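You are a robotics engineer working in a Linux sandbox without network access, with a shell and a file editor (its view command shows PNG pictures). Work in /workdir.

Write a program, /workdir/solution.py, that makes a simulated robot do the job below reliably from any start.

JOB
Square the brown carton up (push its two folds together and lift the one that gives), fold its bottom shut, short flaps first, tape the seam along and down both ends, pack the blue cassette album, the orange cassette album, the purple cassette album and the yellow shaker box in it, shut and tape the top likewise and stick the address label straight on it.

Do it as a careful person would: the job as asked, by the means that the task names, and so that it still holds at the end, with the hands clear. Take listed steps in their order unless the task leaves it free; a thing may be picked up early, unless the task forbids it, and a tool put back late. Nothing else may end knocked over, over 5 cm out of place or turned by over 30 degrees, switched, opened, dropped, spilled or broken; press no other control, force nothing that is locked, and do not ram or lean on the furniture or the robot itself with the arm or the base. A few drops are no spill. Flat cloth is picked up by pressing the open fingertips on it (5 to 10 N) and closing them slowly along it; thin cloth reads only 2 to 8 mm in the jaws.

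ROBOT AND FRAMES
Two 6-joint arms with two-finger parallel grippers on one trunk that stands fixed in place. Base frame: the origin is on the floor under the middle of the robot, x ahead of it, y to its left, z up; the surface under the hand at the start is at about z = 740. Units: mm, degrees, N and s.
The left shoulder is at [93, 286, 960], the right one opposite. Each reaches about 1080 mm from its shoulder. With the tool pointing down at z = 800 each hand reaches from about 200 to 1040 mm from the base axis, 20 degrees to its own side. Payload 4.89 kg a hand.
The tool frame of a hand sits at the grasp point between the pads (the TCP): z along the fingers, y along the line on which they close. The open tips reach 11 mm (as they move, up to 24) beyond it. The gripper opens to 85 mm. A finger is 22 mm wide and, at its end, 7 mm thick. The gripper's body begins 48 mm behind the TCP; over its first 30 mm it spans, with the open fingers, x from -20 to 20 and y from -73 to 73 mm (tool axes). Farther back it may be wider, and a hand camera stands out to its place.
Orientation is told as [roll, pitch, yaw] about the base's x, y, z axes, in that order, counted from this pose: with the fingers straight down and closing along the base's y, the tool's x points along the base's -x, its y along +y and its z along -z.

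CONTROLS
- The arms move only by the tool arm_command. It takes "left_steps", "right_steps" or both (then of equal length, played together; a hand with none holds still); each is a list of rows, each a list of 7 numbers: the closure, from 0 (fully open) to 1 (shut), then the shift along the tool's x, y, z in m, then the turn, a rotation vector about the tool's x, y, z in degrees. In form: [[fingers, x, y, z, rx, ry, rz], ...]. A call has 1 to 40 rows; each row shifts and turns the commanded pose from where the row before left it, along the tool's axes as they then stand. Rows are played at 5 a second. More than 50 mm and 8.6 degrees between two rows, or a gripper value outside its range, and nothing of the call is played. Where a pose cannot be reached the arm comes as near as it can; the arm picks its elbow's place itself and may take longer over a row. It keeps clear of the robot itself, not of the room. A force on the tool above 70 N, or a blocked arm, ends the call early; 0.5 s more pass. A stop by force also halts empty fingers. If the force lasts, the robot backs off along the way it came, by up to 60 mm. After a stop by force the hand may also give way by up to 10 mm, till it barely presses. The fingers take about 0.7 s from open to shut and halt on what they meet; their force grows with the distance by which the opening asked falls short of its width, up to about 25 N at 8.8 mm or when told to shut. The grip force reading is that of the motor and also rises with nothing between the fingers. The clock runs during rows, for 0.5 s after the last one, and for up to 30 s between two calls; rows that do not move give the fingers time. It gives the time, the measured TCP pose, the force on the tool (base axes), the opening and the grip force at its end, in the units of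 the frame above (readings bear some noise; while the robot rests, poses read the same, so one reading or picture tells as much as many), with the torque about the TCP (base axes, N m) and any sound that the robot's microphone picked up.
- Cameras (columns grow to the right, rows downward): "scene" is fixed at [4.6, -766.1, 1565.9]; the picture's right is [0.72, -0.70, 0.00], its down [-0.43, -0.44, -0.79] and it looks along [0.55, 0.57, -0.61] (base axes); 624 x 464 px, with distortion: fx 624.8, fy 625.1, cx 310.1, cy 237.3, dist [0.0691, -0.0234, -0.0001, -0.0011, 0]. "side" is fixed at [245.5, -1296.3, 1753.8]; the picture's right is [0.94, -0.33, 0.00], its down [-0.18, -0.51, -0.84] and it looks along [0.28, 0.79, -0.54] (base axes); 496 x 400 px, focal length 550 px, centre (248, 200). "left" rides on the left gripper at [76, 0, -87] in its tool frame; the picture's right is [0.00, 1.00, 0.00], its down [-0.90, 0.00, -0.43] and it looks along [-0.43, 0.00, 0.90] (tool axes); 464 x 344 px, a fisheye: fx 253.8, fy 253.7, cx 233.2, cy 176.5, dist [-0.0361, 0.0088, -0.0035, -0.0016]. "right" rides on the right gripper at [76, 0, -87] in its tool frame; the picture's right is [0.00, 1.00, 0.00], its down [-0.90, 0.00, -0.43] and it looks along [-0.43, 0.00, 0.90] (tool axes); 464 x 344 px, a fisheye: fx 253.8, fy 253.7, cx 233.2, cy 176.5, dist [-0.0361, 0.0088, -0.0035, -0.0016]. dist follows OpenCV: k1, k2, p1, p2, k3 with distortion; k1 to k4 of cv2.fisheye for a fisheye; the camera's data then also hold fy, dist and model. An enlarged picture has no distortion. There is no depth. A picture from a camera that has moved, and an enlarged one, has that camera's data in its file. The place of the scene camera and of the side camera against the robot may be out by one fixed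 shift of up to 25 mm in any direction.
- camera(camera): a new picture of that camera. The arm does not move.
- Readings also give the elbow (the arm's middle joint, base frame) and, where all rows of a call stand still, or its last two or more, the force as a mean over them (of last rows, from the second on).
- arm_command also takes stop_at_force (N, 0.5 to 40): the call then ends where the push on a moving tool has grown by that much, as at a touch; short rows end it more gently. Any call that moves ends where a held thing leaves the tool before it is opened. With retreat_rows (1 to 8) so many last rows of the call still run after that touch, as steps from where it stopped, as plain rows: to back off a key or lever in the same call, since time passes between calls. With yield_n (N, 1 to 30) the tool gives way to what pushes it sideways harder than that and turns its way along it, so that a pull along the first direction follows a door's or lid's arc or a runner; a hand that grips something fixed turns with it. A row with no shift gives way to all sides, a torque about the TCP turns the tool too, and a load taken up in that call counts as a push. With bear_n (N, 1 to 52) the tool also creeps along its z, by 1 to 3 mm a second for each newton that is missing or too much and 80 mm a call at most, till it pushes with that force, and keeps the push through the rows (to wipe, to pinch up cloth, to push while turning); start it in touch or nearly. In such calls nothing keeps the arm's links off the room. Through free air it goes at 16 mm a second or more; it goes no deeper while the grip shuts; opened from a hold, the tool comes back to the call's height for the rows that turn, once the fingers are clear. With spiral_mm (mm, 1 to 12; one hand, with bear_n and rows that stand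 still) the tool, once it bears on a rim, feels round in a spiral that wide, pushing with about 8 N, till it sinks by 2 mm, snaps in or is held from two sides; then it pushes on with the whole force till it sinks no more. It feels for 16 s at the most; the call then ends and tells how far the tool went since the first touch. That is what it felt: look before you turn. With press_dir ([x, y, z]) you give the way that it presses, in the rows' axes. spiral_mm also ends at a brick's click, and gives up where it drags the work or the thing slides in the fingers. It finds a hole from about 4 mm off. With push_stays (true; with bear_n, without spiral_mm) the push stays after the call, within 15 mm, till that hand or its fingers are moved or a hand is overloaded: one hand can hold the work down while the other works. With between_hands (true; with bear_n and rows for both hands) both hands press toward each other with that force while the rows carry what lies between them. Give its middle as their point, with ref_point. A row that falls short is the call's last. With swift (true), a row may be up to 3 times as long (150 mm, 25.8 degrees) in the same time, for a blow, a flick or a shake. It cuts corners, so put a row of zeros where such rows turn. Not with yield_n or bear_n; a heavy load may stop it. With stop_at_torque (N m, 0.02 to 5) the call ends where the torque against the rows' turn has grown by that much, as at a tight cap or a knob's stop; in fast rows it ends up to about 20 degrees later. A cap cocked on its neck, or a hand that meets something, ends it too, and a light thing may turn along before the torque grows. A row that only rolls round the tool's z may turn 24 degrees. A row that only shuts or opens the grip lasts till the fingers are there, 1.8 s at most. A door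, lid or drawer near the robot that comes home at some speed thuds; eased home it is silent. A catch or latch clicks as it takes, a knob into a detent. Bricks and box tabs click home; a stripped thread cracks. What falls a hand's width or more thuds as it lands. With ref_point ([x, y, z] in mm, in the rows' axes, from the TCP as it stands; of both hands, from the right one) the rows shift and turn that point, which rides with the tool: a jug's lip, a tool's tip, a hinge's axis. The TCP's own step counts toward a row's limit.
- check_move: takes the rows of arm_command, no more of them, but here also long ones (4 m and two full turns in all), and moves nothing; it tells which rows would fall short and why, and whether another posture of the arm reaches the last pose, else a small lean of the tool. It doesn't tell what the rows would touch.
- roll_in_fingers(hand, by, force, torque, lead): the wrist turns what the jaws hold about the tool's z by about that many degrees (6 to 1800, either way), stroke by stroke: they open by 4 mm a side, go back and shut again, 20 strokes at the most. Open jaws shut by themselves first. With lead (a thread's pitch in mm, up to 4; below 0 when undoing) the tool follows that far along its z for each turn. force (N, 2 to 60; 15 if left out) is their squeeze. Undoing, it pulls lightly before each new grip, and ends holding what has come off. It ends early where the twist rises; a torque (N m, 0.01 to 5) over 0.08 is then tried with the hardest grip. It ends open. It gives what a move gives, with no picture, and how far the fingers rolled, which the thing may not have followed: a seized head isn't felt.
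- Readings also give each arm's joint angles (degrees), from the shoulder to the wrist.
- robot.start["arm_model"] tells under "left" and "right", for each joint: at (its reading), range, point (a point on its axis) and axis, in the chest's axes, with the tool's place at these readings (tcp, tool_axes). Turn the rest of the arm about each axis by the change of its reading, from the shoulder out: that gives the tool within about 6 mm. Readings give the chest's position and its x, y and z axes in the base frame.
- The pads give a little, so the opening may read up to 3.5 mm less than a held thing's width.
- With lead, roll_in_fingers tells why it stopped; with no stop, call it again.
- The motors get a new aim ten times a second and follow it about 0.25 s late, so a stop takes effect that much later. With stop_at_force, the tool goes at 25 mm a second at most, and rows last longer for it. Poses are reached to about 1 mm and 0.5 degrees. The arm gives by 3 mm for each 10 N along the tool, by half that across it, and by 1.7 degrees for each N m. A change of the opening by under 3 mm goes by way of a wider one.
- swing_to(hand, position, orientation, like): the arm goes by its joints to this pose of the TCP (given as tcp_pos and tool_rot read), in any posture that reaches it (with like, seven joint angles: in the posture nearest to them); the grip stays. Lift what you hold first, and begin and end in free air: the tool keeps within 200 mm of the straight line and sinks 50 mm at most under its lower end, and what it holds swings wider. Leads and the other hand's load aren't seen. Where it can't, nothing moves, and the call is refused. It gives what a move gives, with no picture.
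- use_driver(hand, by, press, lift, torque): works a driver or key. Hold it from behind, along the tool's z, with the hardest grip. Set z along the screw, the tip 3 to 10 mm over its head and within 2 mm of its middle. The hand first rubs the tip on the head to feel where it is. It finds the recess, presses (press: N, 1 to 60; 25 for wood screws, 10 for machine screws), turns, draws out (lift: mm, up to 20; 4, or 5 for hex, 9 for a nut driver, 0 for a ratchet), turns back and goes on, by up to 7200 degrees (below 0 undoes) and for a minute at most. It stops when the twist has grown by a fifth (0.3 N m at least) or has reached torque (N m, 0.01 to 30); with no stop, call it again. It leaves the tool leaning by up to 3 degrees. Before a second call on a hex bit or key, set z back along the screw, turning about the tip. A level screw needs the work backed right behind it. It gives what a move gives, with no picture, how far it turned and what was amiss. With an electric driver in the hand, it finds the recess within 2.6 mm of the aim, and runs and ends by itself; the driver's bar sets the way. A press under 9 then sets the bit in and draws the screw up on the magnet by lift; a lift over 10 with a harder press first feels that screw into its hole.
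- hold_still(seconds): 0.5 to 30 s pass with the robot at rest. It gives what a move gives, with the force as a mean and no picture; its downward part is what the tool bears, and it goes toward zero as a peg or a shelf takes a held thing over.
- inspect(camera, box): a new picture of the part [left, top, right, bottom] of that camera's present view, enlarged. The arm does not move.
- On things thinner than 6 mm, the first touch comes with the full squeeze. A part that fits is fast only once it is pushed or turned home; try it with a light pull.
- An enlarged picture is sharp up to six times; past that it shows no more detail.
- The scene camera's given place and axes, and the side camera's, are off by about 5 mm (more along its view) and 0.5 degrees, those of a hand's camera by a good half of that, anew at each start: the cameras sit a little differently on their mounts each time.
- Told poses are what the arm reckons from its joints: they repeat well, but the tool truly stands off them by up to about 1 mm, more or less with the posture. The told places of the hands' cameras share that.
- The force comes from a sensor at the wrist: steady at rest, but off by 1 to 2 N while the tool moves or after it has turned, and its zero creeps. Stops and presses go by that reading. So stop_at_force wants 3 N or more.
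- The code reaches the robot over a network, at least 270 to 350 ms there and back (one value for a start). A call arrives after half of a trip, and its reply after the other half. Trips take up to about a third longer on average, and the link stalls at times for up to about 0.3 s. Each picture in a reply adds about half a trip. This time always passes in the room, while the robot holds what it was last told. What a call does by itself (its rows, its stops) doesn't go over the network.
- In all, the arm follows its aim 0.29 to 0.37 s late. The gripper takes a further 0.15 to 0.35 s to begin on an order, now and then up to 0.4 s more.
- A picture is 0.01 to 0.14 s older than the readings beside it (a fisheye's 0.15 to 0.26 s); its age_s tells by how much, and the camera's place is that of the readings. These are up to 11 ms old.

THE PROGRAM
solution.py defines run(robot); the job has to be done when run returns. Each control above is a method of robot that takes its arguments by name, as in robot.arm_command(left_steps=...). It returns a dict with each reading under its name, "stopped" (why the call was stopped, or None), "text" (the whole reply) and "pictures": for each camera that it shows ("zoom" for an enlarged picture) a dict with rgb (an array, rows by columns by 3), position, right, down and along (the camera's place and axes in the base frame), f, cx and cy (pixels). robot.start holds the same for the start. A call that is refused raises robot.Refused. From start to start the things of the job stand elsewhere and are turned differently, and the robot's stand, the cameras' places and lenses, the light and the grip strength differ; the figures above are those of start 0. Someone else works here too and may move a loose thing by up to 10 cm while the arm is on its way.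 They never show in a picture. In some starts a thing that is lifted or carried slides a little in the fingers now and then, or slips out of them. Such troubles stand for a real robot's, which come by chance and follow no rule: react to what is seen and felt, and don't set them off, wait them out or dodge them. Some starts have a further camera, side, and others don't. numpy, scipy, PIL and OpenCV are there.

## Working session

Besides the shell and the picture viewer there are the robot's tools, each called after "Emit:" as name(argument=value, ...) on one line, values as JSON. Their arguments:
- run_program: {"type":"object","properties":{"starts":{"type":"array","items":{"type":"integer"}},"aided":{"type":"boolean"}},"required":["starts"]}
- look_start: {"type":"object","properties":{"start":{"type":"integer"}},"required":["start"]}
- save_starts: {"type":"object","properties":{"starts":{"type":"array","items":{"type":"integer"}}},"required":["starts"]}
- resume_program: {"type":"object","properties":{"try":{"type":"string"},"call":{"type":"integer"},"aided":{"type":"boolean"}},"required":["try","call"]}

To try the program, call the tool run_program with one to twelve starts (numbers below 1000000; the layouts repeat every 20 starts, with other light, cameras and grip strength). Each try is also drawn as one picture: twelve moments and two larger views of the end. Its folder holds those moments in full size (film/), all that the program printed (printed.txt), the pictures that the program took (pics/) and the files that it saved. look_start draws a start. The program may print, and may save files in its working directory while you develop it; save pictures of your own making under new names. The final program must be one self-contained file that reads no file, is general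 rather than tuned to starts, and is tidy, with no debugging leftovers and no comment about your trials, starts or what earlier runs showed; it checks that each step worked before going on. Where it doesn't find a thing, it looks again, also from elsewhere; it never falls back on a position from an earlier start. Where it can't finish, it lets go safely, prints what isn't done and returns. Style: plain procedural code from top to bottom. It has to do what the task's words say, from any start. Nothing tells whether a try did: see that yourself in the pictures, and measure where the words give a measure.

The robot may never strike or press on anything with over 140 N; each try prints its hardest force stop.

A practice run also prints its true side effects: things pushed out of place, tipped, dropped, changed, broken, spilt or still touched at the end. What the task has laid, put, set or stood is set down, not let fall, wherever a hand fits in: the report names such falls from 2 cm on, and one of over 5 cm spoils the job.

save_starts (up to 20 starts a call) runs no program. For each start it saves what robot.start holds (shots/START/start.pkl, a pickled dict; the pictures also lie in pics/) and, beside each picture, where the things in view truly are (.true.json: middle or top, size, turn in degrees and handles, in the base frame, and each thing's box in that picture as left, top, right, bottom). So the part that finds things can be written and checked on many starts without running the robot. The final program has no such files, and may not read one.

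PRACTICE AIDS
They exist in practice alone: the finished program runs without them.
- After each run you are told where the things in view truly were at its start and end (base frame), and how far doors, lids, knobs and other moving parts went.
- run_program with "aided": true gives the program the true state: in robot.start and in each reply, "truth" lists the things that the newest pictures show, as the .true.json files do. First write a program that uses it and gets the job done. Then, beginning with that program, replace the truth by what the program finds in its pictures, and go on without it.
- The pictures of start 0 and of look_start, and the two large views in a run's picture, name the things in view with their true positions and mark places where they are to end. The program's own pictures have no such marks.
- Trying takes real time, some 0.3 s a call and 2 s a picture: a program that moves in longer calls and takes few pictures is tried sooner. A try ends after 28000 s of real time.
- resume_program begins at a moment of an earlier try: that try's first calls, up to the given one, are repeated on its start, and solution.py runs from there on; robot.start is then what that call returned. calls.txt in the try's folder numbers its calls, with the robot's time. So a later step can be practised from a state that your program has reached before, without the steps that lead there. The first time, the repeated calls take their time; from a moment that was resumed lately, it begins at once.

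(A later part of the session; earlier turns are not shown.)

```bash
cd /workdir; cat dev/src/3_*.py dev/src/4_*.py
```

```text
# ---------------------------------------------------------------- finding the things

LENGTH, WIDTH, WALL, FLAP, CARD = 230.0, 154.0, 96.0, 79.0, 3.6  # the carton, inside
FOLD = (LENGTH + WIDTH) / 2  # from the middle of the flat carton to each fold
TOP = rectangle(LENGTH + 2 * CARD, WIDTH + 2 * CARD)
TRAY = BENCH + 4
HUB = vec(129, 27.5, 25)  # middle of the roll's upper face; the gun's axes start in its handle, x to the head
HUB_RADIUS = 37.0
# colour, outline, its height, the angle after which it repeats
THINGS = {
    "flat carton": ("brown", np.vstack([rectangle(380, 254), rectangle(387, WALL, sides=(X, -X))]), BENCH + 8, 180),
    "opened carton": ("brown", rectangle(LENGTH, WALL + 2 * FLAP), BENCH + 142, 180),
    "open bottom": ("brown", TOP, BENCH + 254, 180),
    "shut bottom": ("brown", TOP, BENCH + 176, 180),
    "open top": ("brown", TOP, BENCH + 177, 180),
    "shut top": ("brown", TOP, BENCH + 100, 180),
    "blue album": ("blue", rectangle(112, 38), TRAY + 72, 180),
    "orange album": ("orange", rectangle(112, 38), TRAY + 72, 180),
    "purple album": ("purple", rectangle(112, 38), TRAY + 72, 180),
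    "yellow shaker": ("yellow", rectangle(52, 52), TRAY + 68, 90),
    "label": ("white", rectangle(114, 76, sides=(Y, -X, -Y)), TRAY + 75, 360),
    "tape gun": ("red", np.vstack([rectangle(130, 23, (6, 0, -10)), circle(HUB_RADIUS, HUB - 17 * Z)]), TRAY + 46, 360),
}


def apart(a, b):
    return np.linalg.norm((a[0] - b[0])[:2])


def locate(pics, name, guess, reach=200, turn=180):
    """The place of a thing within reach and turn of a guess, or None if the pictures don't show it."""
    colour, outline, height, period = THINGS[name]
    turn = min(turn, period / 2)
    yaws = yaw_of(guess[1]) + np.arange(-turn, turn + 1, 3)
    place, score = search(pics, colour, outline, at_height(guess[0], height), reach, yaws)
    place, share = fit(pics, outline, place)
    return place if score > 0.12 and share > (0.55 if colour == "brown" else 0.75) else None


def find(hand, name, guess, distance, yaw=0, turn=180, height=CLEAR):
    """Looks for a thing, from higher up and from other sides if need be, till it is seen from close by."""
    others = [(0, (0.3, 0)), (170, (0, 0)), (120, (0.2, 0.4)), (120, (0.2, -0.4)), (280, (0.2, 0))]
    farther, slant = 0, (0, 0)
    for _ in range(9):
        view = viewpoint(hand, at_height(guess[0], THINGS[name][2]), distance + farther, yaw, slant)
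        place = locate(look(**{hand: over(hand, view, height)}), name, guess, 200 + farther, turn)
        if place and not farther and apart(place, guess) < 35:
            return place
        if place:
            guess, farther, slant = place, 0, (0, 0)
        elif others:
            farther, slant = others.pop(0)
        else:
            break
    raise RuntimeError(f"the {name} was not found")


def is_still_there(name, place, *hands):
    """A last look, from where the hands hover."""
    for hand in hands:
        locate([picture(hand)], name, place, 130, 45)
    return True


def find_carton(hand, name, guess):
    """Finds the standing carton from above, with its length across the picture."""
    distance = 230 if name == "open bottom" else 270
    return find(hand, name, guess, distance, yaw_of(guess[1]) - 90 * SIDE[hand], height=THINGS[name][2] + 70)


def survey():
    """Looks over the bench from several sides. Gives the things' places and a map of the bare bench."""
    pics = look(**{hand: viewpoint(hand, vec(570, 260 * side, BENCH), 520) for hand, side in SIDE.items()})
    (middle, _), _ = search(pics, *THINGS["flat carton"][:2], vec(600, 0, BENCH + 8), 300, range(-135, -44, 5))
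    for yaw, ahead, inward in ((75, 0, 0), (20, 0, 0.5), (-20, 0.5, 0), (-70, 0.1, -0.1)):
        pics += look(**{hand: viewpoint(hand, middle + vec(50, 290 * side, 20), 350, yaw * side, (ahead, -inward * side))
                        for hand, side in SIDE.items()})
    calibrate(pics)
    guesses = {name: (middle + vec(50, 380, 0), X) for name, *_ in PACKING}
    guesses.update({"flat carton": (middle, -Y), "label": (middle + vec(-60, -300, 0), X),
                    "tape gun": (middle + vec(-70, -440, 0), X)})
    places = {name: locate(pics, name, guess, 330, 60 if name == "label" else 180) or guess
              for name, guess in guesses.items()}
    return places, map_bench(pics, places)


def map_bench(pics, places):
    """A grid over the bench, the room around each of its points, and the x of the bench's near edge."""
    carton = places["flat carton"]
    grid = level_grid(carton[0], 450, 2)
    covered = within(grid, carton, 396, 280)
    free = bare_bench(pics, grid, within(grid, carton, 500, 340) & ~within(grid, carton, 410, 280)) | covered
    free = cv2.morphologyEx(np.uint8(free), cv2.MORPH_CLOSE, np.ones((5, 5), np.uint8))
    free[within(grid, places["label"], 150, 130) | within(grid, places["blue album"], 150, 50)] = 0
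    free = cv2.morphologyEx(free, cv2.MORPH_OPEN, np.ones((15, 15), np.uint8))
    edge = np.argmax(free[:, covered.any(0)].mean(1) > 0.8)
    free[:edge + 6] = 1
    inside, outside = (cv2.distanceTransform(area, cv2.DIST_L2, 5) for area in (free, 1 - free))
    return grid, 2 * (inside - outside) - (2.0 * free - 1), grid[edge, 0, 0]


def room(bench, points):
    """The least distance from each row of points to anything that stands on the bench."""
    grid, distances, _ = bench
    cells = np.clip(np.int32(np.round((points - grid[0, 0])[..., :2] / 2)), 0, len(grid) - 1)
    return distances[cells[..., 0], cells[..., 1]].min(-1)


# ---------------------------------------------------------------- squaring the carton up

SPRUNG = 62  # the angle to which the opened carton springs back


def roomy_place(carton, label, bench):
    """The nearest place for the flat carton at which the fingers fit in beside both folds."""
    middles = level_grid(carton[0], 102, 3).reshape(-1, 1, 3)
    card = np.vstack([rectangle(382, 290, sides=(X, -X)), rectangle(386, 280, sides=(Y, -Y))])[:, :3]
    fingers = rectangle(2 * FOLD + 44, 70, (4, 0, 0), (X, -X))[:, :3]
    feeder = label[0] + rectangle(52, 120)[:, :3] @ rot(Z, yaw_of(label[1])).T
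    yaw, ahead = yaw_of(carton[1]), middles[:, 0, 0]
    best = (-np.inf, carton)
    for turn in range(-24, 25, 2):
        axes = rot(Z, yaw + turn)
        for_card = np.minimum(room(bench, middles + card @ axes.T),
                              room(bench, (middles + carton[0]) / 2 + card @ rot(Z, yaw + turn / 2).T) + 3)
        to_feeder = abs((feeder - middles) @ axes - X * (FOLD + 12))[..., :2] - vec(20, 62)
        for_hands = np.minimum(room(bench, middles + fingers @ axes.T), to_feeder.max(2).min(1))
        effort = 0.03 * np.linalg.norm(middles[:, 0] - carton[0], axis=1) + 0.04 * abs(turn)
        awkward = 0.04 * np.maximum(0, 510 - ahead) + max(0, abs(yaw + turn + 93) - 18) + 100 * (ahead < bench[2] + 85)
        for hand, offset in (("left", -68), ("right", 166)):  # the wrists, when the tube is taken by its flaps
            from_shoulder = middles[:, 0] + axes @ vec(offset, -310, 0) - SHOULDER[hand]
            awkward += 0.3 * np.maximum(0, 285 - np.linalg.norm(from_shoulder[:, :2], axis=1))
        score = np.minimum(for_hands, 9) + 2 * np.minimum(for_card, 2) - effort - 1.5 * (effort > 0) - awkward
        if score.max() > best[0]:
            best = (score.max(), (middles[score.argmax(), 0], axes[:, 0]))
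    return best[1]


def find_flat(guess):
    """Looks down on both folds of the flat carton."""
    views = {hand: over(hand, viewpoint(hand, guess[0] - guess[1] * 170 * side, 290), BENCH + 150)
             for hand, side in SIDE.items()}
    place = locate(look(**views), "flat carton", guess)
    if place:
        return place
    travel(right=aside("right"))
    return find("left", "flat carton", guess, 380)


def slide_flat(carton, goal):
    """Slides the flat carton over the bench under the fingertips of both hands."""
    def hands(place, heights):
        return {hand: (at_height(place[0] - place[1] * 120 * side, heights[hand]), lean(-place[1] * side, 0), 0)
                for hand, side in SIDE.items()}

    travel(**{hand: over(hand, way, BENCH + 150) for hand, way in hands(carton, dict.fromkeys(SIDE, BENCH + 45)).items()})
    move(**hands(carton, dict.fromkeys(SIDE, BENCH + 33)), mm=4)
    zeros = {hand: force(hand) for hand in SIDE}
    move(**hands(carton, dict.fromkeys(SIDE, BENCH + 20)), mm=5)
    press(10, **zeros)
    move(**hands(goal, {hand: aim(hand)[0][2] for hand in SIDE}), mm=6, deg=2)
    move(**hands(goal, dict.fromkeys(SIDE, BENCH + 60)), mm=20)


def fold_hands(carton, angle, squeeze):
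    """The fingers at both folds when the carton has opened by an angle.

    The right fold rises first. Past 45 degrees the left one rises too, so that the carton
    stands on one edge as a diamond and can be opened beyond square.
    """
    middle, e = at_height(carton[0], BENCH), carton[1]
    short = np.interp(angle, [0, 45, 90, 140], [0, 45, 55, 78])
    long = angle - short
    middle = middle + e * 30 * min(angle - 2, 45) / 45
    half = FOLD - squeeze / 2 + CARD * sin(short)
    left = middle - e * (half - LENGTH * (1 - cos(long))) + Z * (4.5 + LENGTH * sin(long))
    right = middle + e * (half - WIDTH * (1 - cos(short))) + Z * (3.1 + WIDTH * sin(short))
    tilt_left, tilt_right = rot(across(e), -np.clip(short - 55, 0, 30)), rot(across(e), np.clip(long - 52, 0, 30))
    return {"left": (left + tilt_left @ (18 * Z - 11 * e), tilt_left @ lean(-e, 0), closure(50)),
            "right": (right + tilt_right @ (14 * Z + 11 * e), tilt_right @ lean(e, 0), closure(50))}


def open_carton(carton):
    """Pushes the folds together and lifts the one that gives. False if the folds were not felt."""
    e = carton[1]
    # The left fingers come down aslant, which takes less room beside a tray's rim.
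    beside, aslant = fold_hands(carton, 2, -8), lean(-e, -35)
    corner = at_height(carton[0], BENCH + 4) - e * (FOLD + 7)
    beside["left"] = (corner - aslant @ vec(-11, 0, 21.5), aslant, closure(50))
    travel(**{hand: over(hand, shifted(way, Z * 25), BENCH + 150) for hand, way in beside.items()})
    blocked = move(**beside, mm=4, stop_at_force=8)
    zero = force("right") - force("left")
    if not blocked:
        carton = shifted(carton, e * 4)
        move(left=[shifted(beside["left"], e * 8), fold_hands(carton, 2, 0)["left"]], mm=3, deg=5)
        move(**fold_hands(carton, 2, 20), mm=3)
    if blocked or (force("right") - force("left") - zero) @ e < 30:
        move(**{hand: [(at_height(way[0], aim(hand)[0][2] + rise), None) for rise in (1, 130)]
                for hand, way in (beside if blocked else fold_hands(carton, 2, 0)).items()})
        return False
    stages = [(4, 20), (7, 18), (10, 15), (15, 12), (20, 9), (30, 7), (40, 5), (45, 5)]
    stages += [(angle, 3) for angle in (*range(50, 136, 5), 135, 135, 135, *range(130, 64, -5))]
    move(**both([fold_hands(carton, *stage) for stage in stages]), mm=10)
    move(**{hand: shifted(aim(hand), -e * 35 * side) for hand, side in SIDE.items()}, mm=5)
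    return True


def square_up(places, bench):
    """Opens the flat carton into a tube that lies on its side. Gives the place of its upper wall."""
    carton, slides = places["flat carton"], 0
    for _ in range(8):
        carton = find_flat(carton)
        goal = roomy_place(carton, places["label"], bench)
        if slides < 2 and apart(goal, carton) + 130 * np.linalg.norm(goal[1] - carton[1]) > 4:
            slide_flat(carton, goal)
            carton, slides = goal, slides + 1
            continue
        slides = 0
        if open_carton(carton):
            view = viewpoint("left", at_height(carton[0], BENCH + WIDTH), 290, yaw_of(carton[1]) + 90)
            pics = look(left=over("left", view, CLEAR), right=aside("right"))
            if not locate(pics, "flat carton", carton, 80, 20):
                return locate(pics[:1], "opened carton", carton, 80, 20) or find("left", "opened carton", carton, 290, turn=40)
    raise RuntimeError("the carton would not open")


def work_place(bench):
    """Where the carton is to stand: aslant between the arms, as far from the other things as can be."""
    x = np.clip(bench[2] + 200, 550, 630)
    spots = np.array([[vec(x, y, BENCH)] for y in np.arange(0, 71 + (x - 550) / 4, 10)])
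    sides = np.array([vec(ahead, 150 * side, 0) for ahead in range(-100, 81, 20) for side in (-1, 1)])
    score = np.minimum(room(bench, spots + sides), 80) - 0.1 * abs(spots[:, 0, 1] - 40)
    return spots[score.argmax(), 0], heading(152)


def pinch_flaps():
    require(take(CARD, *SIDE), "the short flaps are not in the fingers")


def release_flaps():
    let_go(34, *SIDE)
    move(**{hand: shifted(aim(hand), Z * 80) for hand in SIDE})


def stand_up(opened, spot):
    """Takes the tube by its short bottom flaps, stands it bottom up and sets its creases square."""
    e, spot = opened[1], vec(min(spot[0], 600), *spot[1:])
    tilt = np.interp(spot[0], [550, 600], [38, 50])

    def hands(middle, turn, angle, grip_at=()):
        wall = -Y * cos(angle) + Z * sin(angle)
        R = frame(X * sin(tilt) - wall * cos(tilt), x=-X)
        return {hand: (middle + turn @ (Y * side * (LENGTH + CARD) / 2 - wall * 5 - X * 115), turn @ R) + grip_at
                for hand, side in SIDE.items()}

    middle = at_height(opened[0], BENCH + 73) - e * WIDTH / 2 * cos(SPRUNG)
    at_flaps = hands(middle, rot(Z, yaw_of(e) + 90), 76, (0.4,))
    travel(**{hand: over(hand, shifted(way, -way[1][:, 2] * 78), BENCH + 230) for hand, way in at_flaps.items()})
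    move(**at_flaps, mm=20)
    pinch_flaps()
    lifted, upright = at_height(spot, BENCH + 175), rot(Y, 90)
    move(**hands(at_height(middle, BENCH + 135), rot(Z, yaw_of(e) + 90), 76), mm=15)
    move(**both([hands(lifted, rot(Y, pitch), 90) for pitch in range(0, 91, 10)]), mm=25, deg=6)
    move(**both([hands(lifted, upright, angle) for angle in (120, 140, 155, 155, 155, 140, 120, 90)]), deg=6)
    move(**hands(at_height(spot, BENCH + 128), upright, 90), mm=10)
    release_flaps()
    return spot, Y


def carry_by_flaps(carton, goal, rim):
    """Lifts the standing, open carton by its short flaps and sets it down at another place."""
    def hands(share, height, closed):
        middle = at_height(carton[0] + (goal[0] - carton[0]) * share, rim + height)
        t = rot(Z, wrap(yaw_of(goal[1]) - yaw_of(carton[1])) * share) @ carton[1]
        return {hand: (middle + t * side * (LENGTH + CARD) / 2, frame(-Z, y=t), closed) for hand, side in SIDE.items()}

    travel(**{hand: over(hand, way, rim + 65) for hand, way in hands(0, 45, 0.5).items()})
    move(**hands(0, -9, 0.5), mm=15)
    pinch_flaps()
    move(**both([hands(share, 16, 1) for share in np.linspace(0, 1, 9)]), mm=20)
    move(**hands(1, -9, 1), mm=8)
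    release_flaps()
```

```bash
cd /workdir; cat dev/src/5_*.py dev/src/6_*.py
```

```text
# ---------------------------------------------------------------- folding the flaps

# The part of the fingers that touches: its middle and its corners, in the tool's axes.
SHUT_TIPS = (vec(0, 0, 24.5), [vec(x, y * half, z) for x in (-11, 11) for y in (-1, 1) for half, z in ((6.5, 0), (13, -6))])
OPEN_TIPS = (vec(0, 0, 11), [vec(x, y, 0) for x in (-11, 11) for y in (-3.25, 3.25)])


def on_flap(hinge, out, R, tips):
    """Makes waypoints that put the tips on the outside of a flap, at a fold angle and a radius."""
    def waypoint(angle, radius, lift=0):
        along, normal = Z * cos(angle) - out * sin(angle), Z * sin(angle) + out * cos(angle)
        stand_off = CARD / 2 + lift - min(normal @ R @ corner for corner in tips[1])
        return hinge + along * radius + normal * stand_off - R @ tips[0], R, int(tips is SHUT_TIPS)
    return waypoint


def hold_down(waypoint, newtons):
    """Presses the left fingers onto a surface that they just touch at the waypoint."""
    move(left=[shifted(waypoint, Z * 12)] * 2, mm=8)
    zero = force("left")
    move(left=shifted(waypoint, -Z * newtons / 4), mm=5)
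    press(newtons, left=zero)


def fold_flaps(carton):
    """Folds the short flaps in, then the long ones, and leaves the left hand holding these down."""
    middle, t = carton[0] - Z * FLAP, carton[1]
    w = across(t)

    # The open right hand folds its short flap with one finger and ends with a finger on each.
    R = lean(w, 15)
    one_tip = (OPEN_TIPS[0] - Y * 45.75 * np.sign(R[:, 1] @ t), OPEN_TIPS[1])
    far = on_flap(middle - t * 116.8 - Z * 4 + w * 22, -t, R, one_tip)
    near = on_flap(middle + t * 116.8 - Z * 4 + w * 26, t, lean(t, 40), SHUT_TIPS)
    above = carton[0][2] + 70
    travel(right=over("right", far(0, 100, 20), above), left=over("left", near(0, 100, 20), above))
    move(right=[far(0, 60, 18)] + [far(*at) for at in ((0, 60), (20, 59), (40, 58), (55, 58), (60, 62), (62, 64),
                                                       (75, 70), (85, 73), (92, 74.3))],
         left=[near(0, 55, 18)] + [near(*at) for at in ((0, 55), (20, 54), (40, 52), (55, 50), (75, 47), (95, 44))], mm=12)

    first = on_flap(middle - w * 78.8, -w, lean(-w, 32), OPEN_TIPS)
    start = aim("left")[0]
    travel(left=[(start + Z * 60 + t * 50, None), (start + Z * 120 + t * 70 - w * 110, lean(t - w, 30)),
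                 first(0, 108, 25), first(0, 68, 15)])
    sweep = [(0, 68), (15, 65), (30, 62), (45, 59), (60, 57), (75, 54), (90, 52), (90, 52, -5)]
    move(left=[first(*at) for at in sweep], mm=12)

    second = on_flap(middle + w * 78.8 - t * 40, w, lean(w, 25), OPEN_TIPS)
    travel(right=[shifted(aim("right"), -R[:, 2] * 115), second(0, 108, 20), second(0, 68, 15)])
    move(right=[second(*at) for at in sweep], mm=12)

    # The left hand lets go of its flap and comes down astride the seam, a finger on each flap.
    astride = on_flap(middle + t * 72, t, lean(t, 25), OPEN_TIPS)
    travel(left=[shifted(aim("left"), Z * 75 - w * 25), shifted(astride(90, 0, 75), t * 20 - w * 40), astride(90, 0, 60)])
    move(left=astride(90, 0, 52), mm=3)
    zero = force("left")
    move(left=astride(90, 0, -7), mm=12)
    press(14, left=zero)
    move(right=shifted(aim("right"), -aim("right")[1][:, 2] * 120))


def bring_to(spot, name, guess):
    """Finds the open carton and, if it stands off the work place, carries it there."""
    for _ in range(3):
        travel(right=aside("right"))
        carton = find_carton("left", name, guess)
        if apart(carton, spot) < 20 and carton[1] @ spot[1] > cos(5):
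            return carton
        carry_by_flaps(carton, spot, THINGS[name][2])
        guess = spot
    raise RuntimeError("the carton does not stay at the work place")


def shut(end, spot, guess):
    """Shuts the carton's bottom or top, whichever is up. Gives the place of the shut face."""
    carton = bring_to(spot, "open " + end, guess)
    fold_flaps(carton)
    return find_carton("right", "shut " + end, carton)


# ---------------------------------------------------------------- taping

ROLLER = vec(235.4, -35.6, 0)  # in the gun's axes
ROLLER_RADIUS = 13.0
TAPE_PRESS = 7.0


def gun_grasp(tilt, along, up, twist=0):
    """The tool's position and axes in the gun's axes."""
    return vec(along, 0, up), rot(Y, -tilt) @ rot(Z, 180 + twist) @ DOWN


def see_grasp():
    """How the gun sits in the right hand, from the outline of its red hub."""
    take_bearings("right")
    pic = picture("right")
    hue, saturation, value = cv2.split(cv2.cvtColor(pic["smooth"], cv2.COLOR_RGB2HSV))
    red = np.uint8((abs(wrap(hue - 2)) < 16) & (saturation > 0.2) & (value > 0.06))
    red[180:] = 0
    red = cv2.morphologyEx(red, cv2.MORPH_OPEN, np.ones((5, 5), np.uint8))
    contours, _ = cv2.findContours(red, cv2.RETR_EXTERNAL, cv2.CHAIN_APPROX_NONE)
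    rim = max(contours, key=cv2.contourArea, default=None)
    require(rim is not None and cv2.contourArea(rim) > 4000, "the tape gun is not seen in the hand")
    lens = np.array([[pic["f"], 0, pic["cx"]], [0, pic["fy"], pic["cy"]], [0, 0, 1]])
    rays = cv2.fisheye.undistortPoints(np.float64(rim[rim[:, 0].min(1) > 3]), lens, np.float64(pic["dist"]))[:, 0]
    (place, axes), (p, R) = camera_pose(pic), pose("right")
    eye, rays = R.T @ (place - p), np.column_stack([rays, np.ones(len(rays))]) @ axes.T @ R
    usual, play = vec(32, 49, 2, 0), vec(35, 30, 13, 7)

    def misfit(guess):
        point, turn = gun_grasp(*guess)
        start, lines = point + turn @ eye - HUB, rays @ turn.T
        radii = np.linalg.norm(start - lines * start[2] / lines[:, 2:], axis=1)
        return np.r_[radii - HUB_RADIUS, 0.2 * (guess - usual)]

    found = usual
    for scale in (20, 1):
        found = least_squares(misfit, found, bounds=(usual - play, usual + play), loss="cauchy", f_scale=scale).x
    require(np.median(abs(misfit(found))) < 1.5, "the tape gun sits askew in the hand")
    return gun_grasp(*found)


def at_gun(gun, grasp):
    """The hand's pose at the lying gun. At the end of the wrist's range it is turned a little less."""
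    p = at_height(gun[0], TRAY + 29) + rot(Z, yaw_of(gun[1])) @ grasp[0]
    for turn in (0, 2, 4, 6, 8, 10, -2, -4, -6, -8):
        R = rot(Z, yaw_of(gun[1]) + turn) @ gun_grasp(30, 0, 0)[1]
        if tilt_and_yaw("right", p, R)[2] > 0:
            break
    return p, R


def grasp_gun(guess):
    """Finds the gun and shuts the right hand on its handle. Gives the place at which it lies."""
    for _ in range(4):
        guess = find("right", "tape gun", guess, 300, yaw_of(guess[1]) - 90)
        p, R = at_gun(guess, gun_grasp(30, 50, 2))
        travel(right=over("right", (p + Z * 50, R, closure(55)), BENCH + 230))
        if is_still_there("tape gun", guess, "right") and not move(right=(p, R), mm=5, stop_at_force=8):
            if take(22, "right"):
                return guess
            let_go(55, "right")
        move(right=(p + Z * 150, R))
    raise RuntimeError("the tape gun could not be gripped")


def lift_gun():
    move(right=shifted(aim("right"), Z * 60), mm=10)
    move(right=shifted(aim("right"), Z * 220), mm=25)


def put_gun_back(home):
    p, R = at_gun(home, gun_grasp(34, 48, 2))
    travel(right=[(p + Z * 290, R), (p + Z * 60, R)], mm=30, deg=7)
    p, R = at_gun(home, see_grasp())
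    move(right=(at_height(p, min(p[2], TRAY + 33)), R), mm=8)
    let_go(55, "right")
    move(right=(p + Z * 200, R))


def roller_at(carton, grasp, along, up, pitch, push=(0, 0)):
    """The hand's pose with the roller at a point by the seam and the handle raised by a pitch.

    A push (N, along the seam and up) moves the pose on by as much as arm and grip will give.
    """
    middle, t = carton
    axes = np.column_stack([-t * cos(pitch) - Z * sin(pitch), Z * cos(pitch) - t * sin(pitch), across(t)])
    stiff = unit(axes @ at_height(grasp[0] - ROLLER, 0))
    push = t * push[0] + Z * push[1]
    give = 2.85 * push - 2.45 * stiff * (stiff @ push)
    return middle + t * along + Z * up + give + axes @ (grasp[0] - ROLLER), axes @ grasp[1]


def stroke(carton, grasp, normal, pitch, points):
    """Rolls tape onto a face through points (along, up), pressing by feel. Gives how far out the face was felt."""
    out = carton[1] * normal[0] + Z * normal[1]

    def pressing(point, newtons, lift):
        return shifted(roller_at(carton, grasp, *point, pitch, -vec(*normal) * newtons), out * lift)

    softness = (pressing(points[0], 0, 0)[0] - pressing(points[0], 1, 0)[0]) @ out
    move(right=[pressing(points[0], 0, 6)] * 2, mm=8, deg=4)
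    zero, offset = force("right"), 0
    for point in points:
        for _ in range(5):
            move(right=pressing(point, TAPE_PRESS, offset), mm=7)
            felt = (force("right") - zero) @ out
            offset += np.clip(0.8 * (felt - TAPE_PRESS) * softness, -5, 8)
            if felt > TAPE_PRESS - 1.5:
                break
    return offset


def steady(carton):
    """Puts the left hand on the carton's edge, out of the gun's way, unless it is there already."""
    middle, t = carton
    w = across(t)
    edge = on_flap(middle - w * 78.8 - Z * CARD / 2, -w, lean(-w, 45), OPEN_TIPS)
    if apart(aim("left"), edge(90, 24)) > 10:
        travel(left=[shifted(aim("left"), Z * 30 + t * 20), shifted(edge(90, 24, 60), t * 80 - w * 60), edge(90, 24, 25)])
        hold_down(edge(90, 24), 20)


def tape_seam(carton):
    """Lays one strip up the far end, along the seam and down the near end, and cuts it."""
    end, top = LENGTH / 2 + CARD + ROLLER_RADIUS, ROLLER_RADIUS

    def carry(*stations, mm=8):
        move(right=[roller_at(carton, grasp, *station) for station in stations], mm=mm, deg=4)

    travel(right=roller_at(carton, gun_grasp(34, 48, 2), -150, 60, 88), mm=30, deg=7)
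    grasp = see_grasp()
    carry((-end - 20, -46, 88), mm=20)
    out = stroke(carton, grasp, (-1, 0), 88, [(-end, -46), (-end, -11)]) + 4
    carry((-end - out, -11, 88), (-end - out, 7, 84), (-end + 8, top + 5, 78))
    grasp = see_grasp()
    out = stroke(carton, grasp, (0, 1), 75, [(-109, top), (-90, top), (-52, top)]) + 4
    steady(carton)  # the tape and the roller now hold the flaps
    carry((-52, top + out, 75))
    grasp = see_grasp()
    out = stroke(carton, grasp, (0, 1), 52, [(-52, top), (-10, top), (60, top), (110, top)]) + 4
    carry((110, top + out, 52), (end - 8, top + 5, 44), (end + 5, 7, 38))
    grasp = see_grasp()
    wall = end + stroke(carton, grasp, (1, 0), 38, [(end, -13), (end, -30), (end, -47)])

    # Raising the handle brings the blade onto the tape.
    STATE["heard"] = ""
    for pitch in range(44, 60, 3):
        carry((wall, -47, pitch, (-3, 0)))
        if "snap" in STATE["heard"]:
            break
    carry((end + 35, -47, pitch), (end + 35, 50, 66), mm=20)


def is_taped(carton):
    """Looks along the seam and at both ends."""
    middle, t = carton
    views = {}
    for hand, side in SIDE.items():
        slant = (across(t) * 0.45 - t * 0.45) * side
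        views[hand] = over(hand, viewpoint(hand, middle + t * side * 100, 230, yaw_of(t) - 90 * side, slant), middle[2] + 100)
    locate(look(**views), "shut top" if middle[2] < 880 else "shut bottom", carton, 30, 10)
    return True


def tape(end, carton, places):
    """Fetches the gun, tapes the shut face that the left hand holds down, and puts the gun back."""
    gun, home, laid = places["tape gun"], None, False
    for _ in range(4):
        gun = grasp_gun(gun)
        home = places["tape gun"] = home or gun
        try:
            lift_gun()
            if not laid:
                tape_seam(carton)
                laid = True
            travel(left=aside("left"))
            put_gun_back(home)
        except Slipped:
            gun = aim("right")[0], gun[1]
            continue
        if is_taped(carton):
            travel(right=aside("right"))
            return find_carton("left", "shut " + end, carton)
        gun, laid = home, False
        steady(carton)
    raise RuntimeError("the tape does not cover the seam")
```

```bash
cd /workdir; cat dev/src/7_*.py dev/src/8_*.py dev/src/9_*.py; cat dev/wrap.py
```

```text
# ---------------------------------------------------------------- turning over and packing

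# what is packed, its place along the carton, and by how much it leans inward while it is lowered
PACKING = (("blue album", -87, 15), ("orange album", 87, -15), ("purple album", 27, 0), ("yellow shaker", -34, 0))


def turn_over(carton, goal):
    """Squeezes the long walls between the fingertips of both hands and turns the carton upright."""
    start, end = at_height(carton[0], BENCH + FLAP + WALL / 2), at_height(goal[0], BENCH + 50)
    high = at_height((start + end) / 2, BENCH + 250)

    def hands(middle, t, pitch, roll, gap):
        turn, ways = rot(across(t), -roll), {}
        edge = 11 * np.clip(pitch / 3, -1, 1)
        for hand, side in SIDE.items():
            out = -across(t) * side
            R = frame(-out * cos(pitch) - Z * sin(pitch), x=out * sin(pitch) - Z * cos(pitch))
            touch = out * (WIDTH / 2 + CARD + gap) + Z * (edge - 25)
            ways[hand] = (middle + turn @ (touch - R @ vec(-edge, 0, 11)), turn @ R, 0)
        return ways

    def on_the_way(stage):
        first, last = start + Z * 30, end + Z * 30
        path = np.array([first, 0.4 * first + 0.6 * high, high, high, high, 0.4 * last + 0.6 * high, last])
        *middle, pitch, roll = (np.interp(stage, range(7), values) for values in
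                                (*path.T, (55, 30, 12, 0, -12, -30, -50), (0, 12, 45, 90, 135, 168, 180)))
        return hands(vec(*middle), unit(carton[1] + (goal[1] - carton[1]) * stage / 6), pitch, roll, gap)

    travel(**{hand: over(hand, way, BENCH + 260) for hand, way in hands(start, carton[1], 55, 0, 25).items()})
    move(**hands(start, carton[1], 55, 0, 12), mm=4)
    zero = force("right") - force("left")
    for gap in (-3, -4, -5.5, -7):
        move(**hands(start, carton[1], 55, 0, gap), mm=8)
        squeeze = (force("right") - force("left") - zero) @ across(carton[1]) / 2
        if squeeze > 7:
            break
    require(squeeze > 5, "the carton is not between the hands")
    move(**on_the_way(0), mm=10)
    move(**both([on_the_way(stage) for stage in np.linspace(0, 6, 37)[1:]]), mm=30, deg=8.4)
    move(**both([hands(end, goal[1], -50, 180, opened) for opened in (gap, gap, 25)]), mm=6)
    move(**{hand: shifted(way, Z * 200) for hand, way in hands(end, goal[1], -50, 180, 60).items()})


def item_grasp(name):
    """The tool's position and axes from the middle of an item's foot (x along it), and the gripped width."""
    if "album" in name:
        R = frame(lean(-X, 25)[:, 2], x=X)
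        return vec(20, 0, 48) - R[:, 2] * 22.5, R, 38
    return vec(0, 0, 63), lean(X, 0), 52


def easiest(grasps):
    """The left hand's grasp that keeps the arm on its own side. Far out it leans a little, to reach."""
    options = []
    for p, R, closed in grasps:
        for slant in range(-12, 13, 3):
            leaned = rot(across(R[:, 1]), slant) @ R
            reach = wrist("left", p, leaned)
            cost = np.linalg.norm(reach + R[:, 0] * 40 - vec(560, 400, 0)) + 10 * abs(slant)
            cost += 10 * max(0, np.linalg.norm(reach) - REACH - 10) + 1000 * (tilt_and_yaw("left", p, leaned)[2] < 5)
            options.append((cost, (p, leaned, closed)))
    return min(options, key=lambda option: option[0])[1]


def pick_item(name, guess):
    """Finds an item and lifts it with the left hand."""
    point, R, width = item_grasp(name)
    for _ in range(4):
        guess = find("left", name, guess, 250, height=BENCH + 250)
        turns = [rot(Z, yaw_of(guess[1]) + turn) for turn in range(0, 360, THINGS[name][3])]
        grasp = easiest([(at_height(guess[0], TRAY) + turn @ point, turn @ R, closure(width + 20)) for turn in turns])
        travel(left=over("left", shifted(grasp, Z * 45), BENCH + 200))
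        if is_still_there(name, guess, "left") and not move(left=grasp, mm=5, stop_at_force=6):
            if take(width, "left"):
                inward = X * np.clip(850 - grasp[0][0], -100, 0)
                move(left=[shifted(grasp[:2], -grasp[1][:, 2] * 20), shifted(grasp[:2], Z * 90 + inward / 8),
                           shifted(grasp[:2], Z * 215 + inward)])
                return
            grip(left=grasp[2])
        move(left=shifted(grasp, Z * 100))
    raise RuntimeError(f"the {name} could not be gripped")


def place_item(name, carton, along, slant):
    """Lowers the held item onto the carton's floor and lets go."""
    point, R, width = item_grasp(name)
    t, w = carton[1], across(carton[1])
    foot = at_height(carton[0], TRAY) + t * along
    tilt = rot(w, slant)
    axes = tilt @ rot(Z, yaw_of(w if "album" in name else t))
    if "album" in name:
        corner = t * width / 2 * np.sign(slant)
        foot = foot + w * 10 + corner - tilt @ corner
    down, up = (foot + axes @ point, axes @ R), tilt @ Z
    travel(left=shifted(down, up * 215), mm=35)
    is_still_there("open top", carton, "left")
    travel(left=shifted(down, up * 90), mm=35)
    is_still_there("open top", carton, "left")
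    move(left=shifted(down, up * 14), mm=5, stop_at_force=4)
    move(left=shifted(down, -up * 6), mm=2.5, stop_at_force=3)
    require((pose("left")[0] - down[0]) @ up < 25, f"the {name} met something above the carton's floor")
    let_go(width + 7, "left")
    move(left=[shifted(down, up * 30), shifted(down, up * 190)], mm=25)


def pack(spot, places):
    carton = spot
    for name, along, slant in PACKING:
        for _ in range(3):
            carton = bring_to(spot, "open top", carton)
            try:
                pick_item(name, places[name])
                place_item(name, carton, along, slant)
                break
            except Slipped:
                places[name] = aim("left")[0], X
    return carton


# ---------------------------------------------------------------- the label

THIRD = 38.0  # of the label's length; it bends between its thirds


def label_axes(direction, slope):
    """Along and normal to the label's raised end, and the axes of the tool that pinches it."""
    tilt = rot(across(direction), slope)
    return tilt @ direction, tilt @ Z, frame(tilt @ rot(Z, 70) @ direction, y=tilt @ Z)


def pick_label(guess):
    """Raises the label's free end with the lower finger, pinches it and draws the label off the feeder."""
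    for _ in range(3):
        middle, direction = guess = find("right", "label", guess, 220, turn=60, height=BENCH + 200)
        along, normal, R = label_axes(direction, 50)
        side = across(direction)

        def at_end(slope, gap):
            end = middle - direction * THIRD / 2 - rot(side, slope) @ direction * THIRD
            return end + along * 12 - side * 14 - R[:, 2] * 24 + normal * gap / 2, R, closure(gap)

        travel(right=over("right", shifted(at_end(0, 36), Z * 40 - direction * 25), BENCH + 220), mm=30)
        is_still_there("label", guess, "right")
        blocked = move(right=[shifted(at_end(0, 36), -direction * 20), at_end(0, 36)], mm=5, stop_at_force=5)
        if not blocked:
            move(right=[at_end(slope, 36) for slope in (10, 30, 50)] + [at_end(50, gap) for gap in (*range(32, 0, -4), 0, 0, 0)], mm=3)
            move(right=shifted(aim("right"), -along * 40), mm=4)
        move(right=shifted(aim("right"), Z * 90), mm=10)
        if not blocked and opening("right") > 0.15:
            return
    raise RuntimeError("the label could not be gripped")


def stick_label(carton):
    """Lays the label along the carton's top, far end first, and presses each third of it down."""
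    t, w = carton[1], across(carton[1])
    middle = carton[0] + w * 38
    along, normal, R = label_axes(-t, 45)
    tips = on_flap(middle - Z * CARD / 2, -t, frame(lean(-t - w, 30)[:, 2], x=-t), SHUT_TIPS)

    def holding(far_slope, middle_slope, gap=0):
        bend = middle - t * 1.5 * THIRD + Z + (rot(-w, far_slope) + rot(-w, middle_slope)) @ t * THIRD
        return bend - along * 26 + w * 14 - R[:, 2] * 24 + normal * gap / 2, R, closure(gap)

    start, above = aim("right")[0], shifted(holding(53, 51), Z * 30)
    travel(right=[(vec(max(start[0], 560), start[1], BENCH + 250), None),
                  (at_height(carton[0] + vec(20, -135, 0), BENCH + 250), R), above], mm=25)
    move(right=[holding(*slopes) for slopes in ((53, 51), (53, 51), (30, 40), (15, 30), (0, 18))], mm=5)
    travel(left=over("left", tips(90, -THIRD, 20), BENCH + 200))
    hold_down(tips(90, -THIRD), 7)
    move(right=[holding(0, 18, gap) for gap in (4, 8, 12, 16, 16, 16)])
    move(right=shifted(aim("right"), -along * 30 - normal * 3), mm=3)
    move(right=shifted(aim("right"), Z * 60 - R[:, 2] * 40 - Y * 50), mm=15)
    for spot in (0, THIRD):
        move(left=tips(90, spot - THIRD, 12), mm=6)
        hold_down(tips(90, spot), 7)
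    travel(left=tips(90, THIRD, 100), right=aside("right"))


# ---------------------------------------------------------------- the job

def run(robot):
    STATE.update(robot=robot, readings=robot.start, heard="", holding={},
                 mount={hand: np.zeros(6) for hand in SIDE}, grip=dict.fromkeys(SIDE, 0))
    STATE["aim"] = {hand: pose(hand) for hand in SIDE}
    places, bench = survey()
    opened = square_up(places, bench)
    spot = work_place(bench)
    carton = stand_up(opened, spot[0])
    carton = shut("bottom", spot, carton)
    carton = tape("bottom", carton, places)
    turn_over(carton, spot)
    carton = pack(spot, places)
    carton = shut("top", spot, carton)
    carton = tape("top", carton, places)
    travel(left=aside("left"))
    pick_label(places["label"])
    carton = find_carton("left", "shut top", carton)
    travel(left=aside("left"))
    stick_label(carton)
    find_carton("left", "shut top", carton)
    travel(left=aside("left"))

# ---------------------------------------------------------------- dev only
import sys, pickle, traceback, base64, copy
np.set_printoptions(precision=1, suppress=True, linewidth=200)
DEV = dict(n=0, log=[], T={}, snap={}, line=0)
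def LOG(*a): DEV['log'].append(' '.join(str(x) for x in a))
def small(loc):
    out = {}
    for k, v in loc.items():
        try:
            if k not in ('robot', 'bench', 'pics', 'pic') and len(pickle.dumps(v)) < 5000: out[k] = copy.deepcopy(v)
        except Exception: pass
    return out
def where():
    f = sys._getframe(2); out = []; loc = {}
    while f:
        n = f.f_code.co_name
        if n in (JOB, '<module>'):
            loc.update(small(f.f_locals))
            if f.f_lineno != DEV['line']: DEV['line'] = f.f_lineno; LOG('== after call', DEV['n'], 'line', f.f_lineno, out[-1:])
            break
        if n not in ('move', 'travel', 'look', 'picture', 'grip', '<listcomp>', 'g'): out.append('%s:%d' % (n, f.f_lineno)); loc.update(small(f.f_locals))
        f = f.f_back
    DEV['snap'][DEV['n']] = (DEV['line'], loc, small({k: v for k, v in STATE.items() if k != 'readings'}))
    return '<'.join(out[:2])
_call = call
def call(control, **k):
    w = where(); r = _call(control, **k); DEV['n'] += 1
    if control == 'camera':
        for t in r.get('truth') or []: DEV['T'][t['name']] = dict(t, n=DEV['n'])
    if control == 'arm_command':
        LOG(DEV['n'], '%.0fs' % r['clock'], w, *['%s%s F%s o%.1f' % (h[0], np.int32(np.round(r[h + '_tcp_pos'])), force(h), opening(h)) for h in SIDE if h + '_steps' in k],
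            *[l[:150] for l in r['text'].splitlines() if re.match('heard|stopped|.*out of reach', l)])
    elif control == 'camera': LOG(DEV['n'], 'pic', k['camera'], w)
    return r
def true_place(name):
    T = {k: t for k, t in DEV['T'].items() if t['n'] > DEV['n'] - 2 or DEV['n'] < 25}; c = lambda n: vec(*T[n]['centre']); B = 'brown carton'
    if name == 'flat carton': return c(B) + 77 * heading(T[B]['yaw']), T[B]['yaw']
    if name == 'opened carton': return c(B + ' back wall'), T[B]['yaw']
    if name == 'tape gun': return vec(*T['red tape gun']['handles'][0]), T['red tape gun']['yaw']
    if 'label' in name: return c('address label'), T['address label']['yaw'] + 90
    if name[:4] in ('open', 'shut'):
        a, b = (B + ' left wall', B + ' right wall') if B + ' left wall' in T and B + ' right wall' in T else (B, B + ' back wall')
        return (c(a) + c(b)) / 2, T[B]['yaw'] if B in T else yaw_of(c(a) - c(b))
    n = [k for k in T if k.startswith(name.split()[0]) and 'plug' not in k][0]; return c(n), T[n]['yaw']
def spy(name, report):
    f = globals()[name]
    def g(*a, **k):
        r = f(*a, **k)
        try: report(r, *a)
        except Exception as e: LOG('   spy', name, repr(e))
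        return r
    globals()[name] = g
spy('search', lambda r, *a: DEV.update(score=r[1])); spy('fit', lambda r, *a: DEV.update(share=r[1], last=r[0]))
def keep(kind, pics, *a): DEV.setdefault('keep', []).append((DEV['n'], kind, [{k: v for k, v in p.items() if k != 'smooth'} for p in pics], a, STATE['mount'], {h: pose(h) for h in SIDE}, {k: t for k, t in DEV['T'].items() if t['n'] > DEV['n'] - 2}))
spy('picture', lambda r, *a: DEV.update(pic=r))
def rep_locate(r, pics, name, *a):
    keep(sys._getframe(2).f_code.co_name, pics, name, *a)
    p = r or DEV['last']; err = ''
    try: c, y = true_place(name); err = 'err %s %.1f' % ((p[0] - c)[:2], wrap(yaw_of(p[1]) - y, 90))
    except (KeyError, IndexError): pass
    ang = ' '.join('%s%.0f' % (''.join(w[0] for w in n.split()[2:4]), t['now']) for n, t in sorted(DEV['T'].items()) if 'now' in t and t['n'] > DEV['n'] - 2) if THINGS[name][0] == 'brown' and name[0] != 'f' else ''
    LOG('   LOC', name, 'ok' if r else 'NONE', p[0][:2], '%.1f s%.2f q%.2f' % (yaw_of(p[1]), DEV['score'], DEV['share']), err, ang)
spy('locate', rep_locate)
def rep_grasp(r):
    keep('grasp', [DEV['pic']])
    s = 'None'
    if r: s = '%s tau %.1f' % (r[0], np.degrees(np.arctan2(r[1][0, 2], -r[1][2, 2])))
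    g = DEV['T'].get('red tape gun')
    if g:
        p, R = pose('right'); h = R.T @ (vec(*g['handles'][0]) - p); d = R.T @ (vec(*g['centre']) - p) - h; tau = np.arctan2(d[2], d[0])
        s += ' true u %.1f w %.1f tau %.1f' % (-h @ vec(np.cos(tau), 0, np.sin(tau)), -h @ vec(np.sin(tau), 0, -np.cos(tau)), np.degrees(tau))
    LOG('   GRASP', s)
spy('see_grasp', rep_grasp); spy('calibrate', lambda *a: LOG('   MOUNT', STATE['mount'])); spy('map_bench', lambda r, *a: cv2.imwrite('bench.png', np.uint8(np.clip(r[1] * 4 + 60 * (r[1] > 0), 0, 255))))
for _n in [n for n in globals() if n.startswith('is_') and n != 'is_still_there' or n in ('roomy_place', 'work_place')]: spy(_n, lambda r, *a, n=_n: LOG('   ' + n.upper(), r))
JOB = 'do_job' if 'do_job' in globals() else 'run'
_run = run
def run(robot):
    try:
        if 'SNAP' in globals():
            line, loc, st = pickle.loads(base64.b64decode(SNAP)); STATE.update(st, robot=robot, readings=robot.start); DEV['n'] = SNAPN
            globals().update({k: v for k, v in loc.items() if k not in globals()}); exec(CODE, globals(), loc)
        else: _run(robot)
    except Exception as e:
        print('FAIL after call', DEV['n'], repr(e)[:200], ['%s:%d' % (f.name, f.lineno) for f in traceback.extract_tb(e.__traceback__)][1:])
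    print('calls', DEV['n'], 'clock', STATE['readings'].get('clock'))
    open('log.txt', 'w').write('\n'.join(DEV['log']) + '\n'); pickle.dump(DEV['snap'], open('snap.pkl', 'wb')); pickle.dump([(*k[:2], [{a: None if a == 'rgb' else b for a, b in dict(p, sum=int(p['rgb'].sum())).items()} for p in k[2]], *k[3:]) for k in DEV.get('keep', [])], open('keep.pkl', 'wb'))
```

```bash
cd /workdir; cat dev/keep.py dev/ed.py; ls runs | tail -20
```

```text
"""from keep import *: loads dev/src; kept(rundir) -> [(n, caller, pics, args, mount, poses, truth)] with pictures restored; use(k) sets STATE"""
import glob,pickle,numpy as np,cv2
from PIL import Image
exec(''.join(open(f).read() for f in sorted(glob.glob('/workdir/dev/src/*.py'))))
np.set_printoptions(precision=1, suppress=True, linewidth=200)
def kept(run,want=lambda k:True):
    ims={}
    for f in glob.glob(run+'/pics/*.png'):
        im=np.array(Image.open(f).convert('RGB')); ims[int(im.sum())]=im,f
    for k in pickle.load(open(run+'/keep.pkl','rb')):
        if not want(k): continue
        if any(p['sum'] not in ims for p in k[2]): print('missing pic',run,k[0]); continue
        for p in k[2]: p['rgb'],p['file']=ims[p['sum']]; p['smooth']=cv2.GaussianBlur(np.float32(p['rgb'])/255,(0,0),.8)
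        STATE['mount']=k[4]; STATE['readings']={}
        for h,(p,R) in k[5].items(): STATE['readings'].update({h+'_tcp_pos':p,h+'_tool_rot':Rotation.from_matrix(R@DOWN).as_euler('xyz',degrees=True)})
        yield k
import glob
def rep(a,b,n=1):
    hits=[f for f in glob.glob('/workdir/dev/src/*.py') if a in open(f).read()]
    assert hits,('NOT FOUND',a[:60])
    tot=sum(open(f).read().count(a) for f in hits); assert n==0 or tot==n,('COUNT',tot,a[:60])
    for f in hits: s=open(f).read(); open(f,'w').write(s.replace(a,b))
def fn(name,new):
    """replace a whole top-level function"""
    import re
    for f in glob.glob('/workdir/dev/src/*.py'):
        s=open(f).read(); m=re.search(r'^def %s\(.*?(?=^\S|\Z)'%name,s,re.S|re.M)
        if m: open(f,'w').write(s[:m.start()]+(new.strip('\n')+'\n\n\n' if new.strip() else '')+s[m.end():]); return
    raise Exception('no function '+name)
041_start11
041_start3
041_start4
041_start7
042_start13
042_start2
042_start3
043_start13
043_start2
043_start3
044_start2
045_start20
045_start21
045_start24
045_start26
045_start27
045_start28
045_start31
045_start37
045_start39
```

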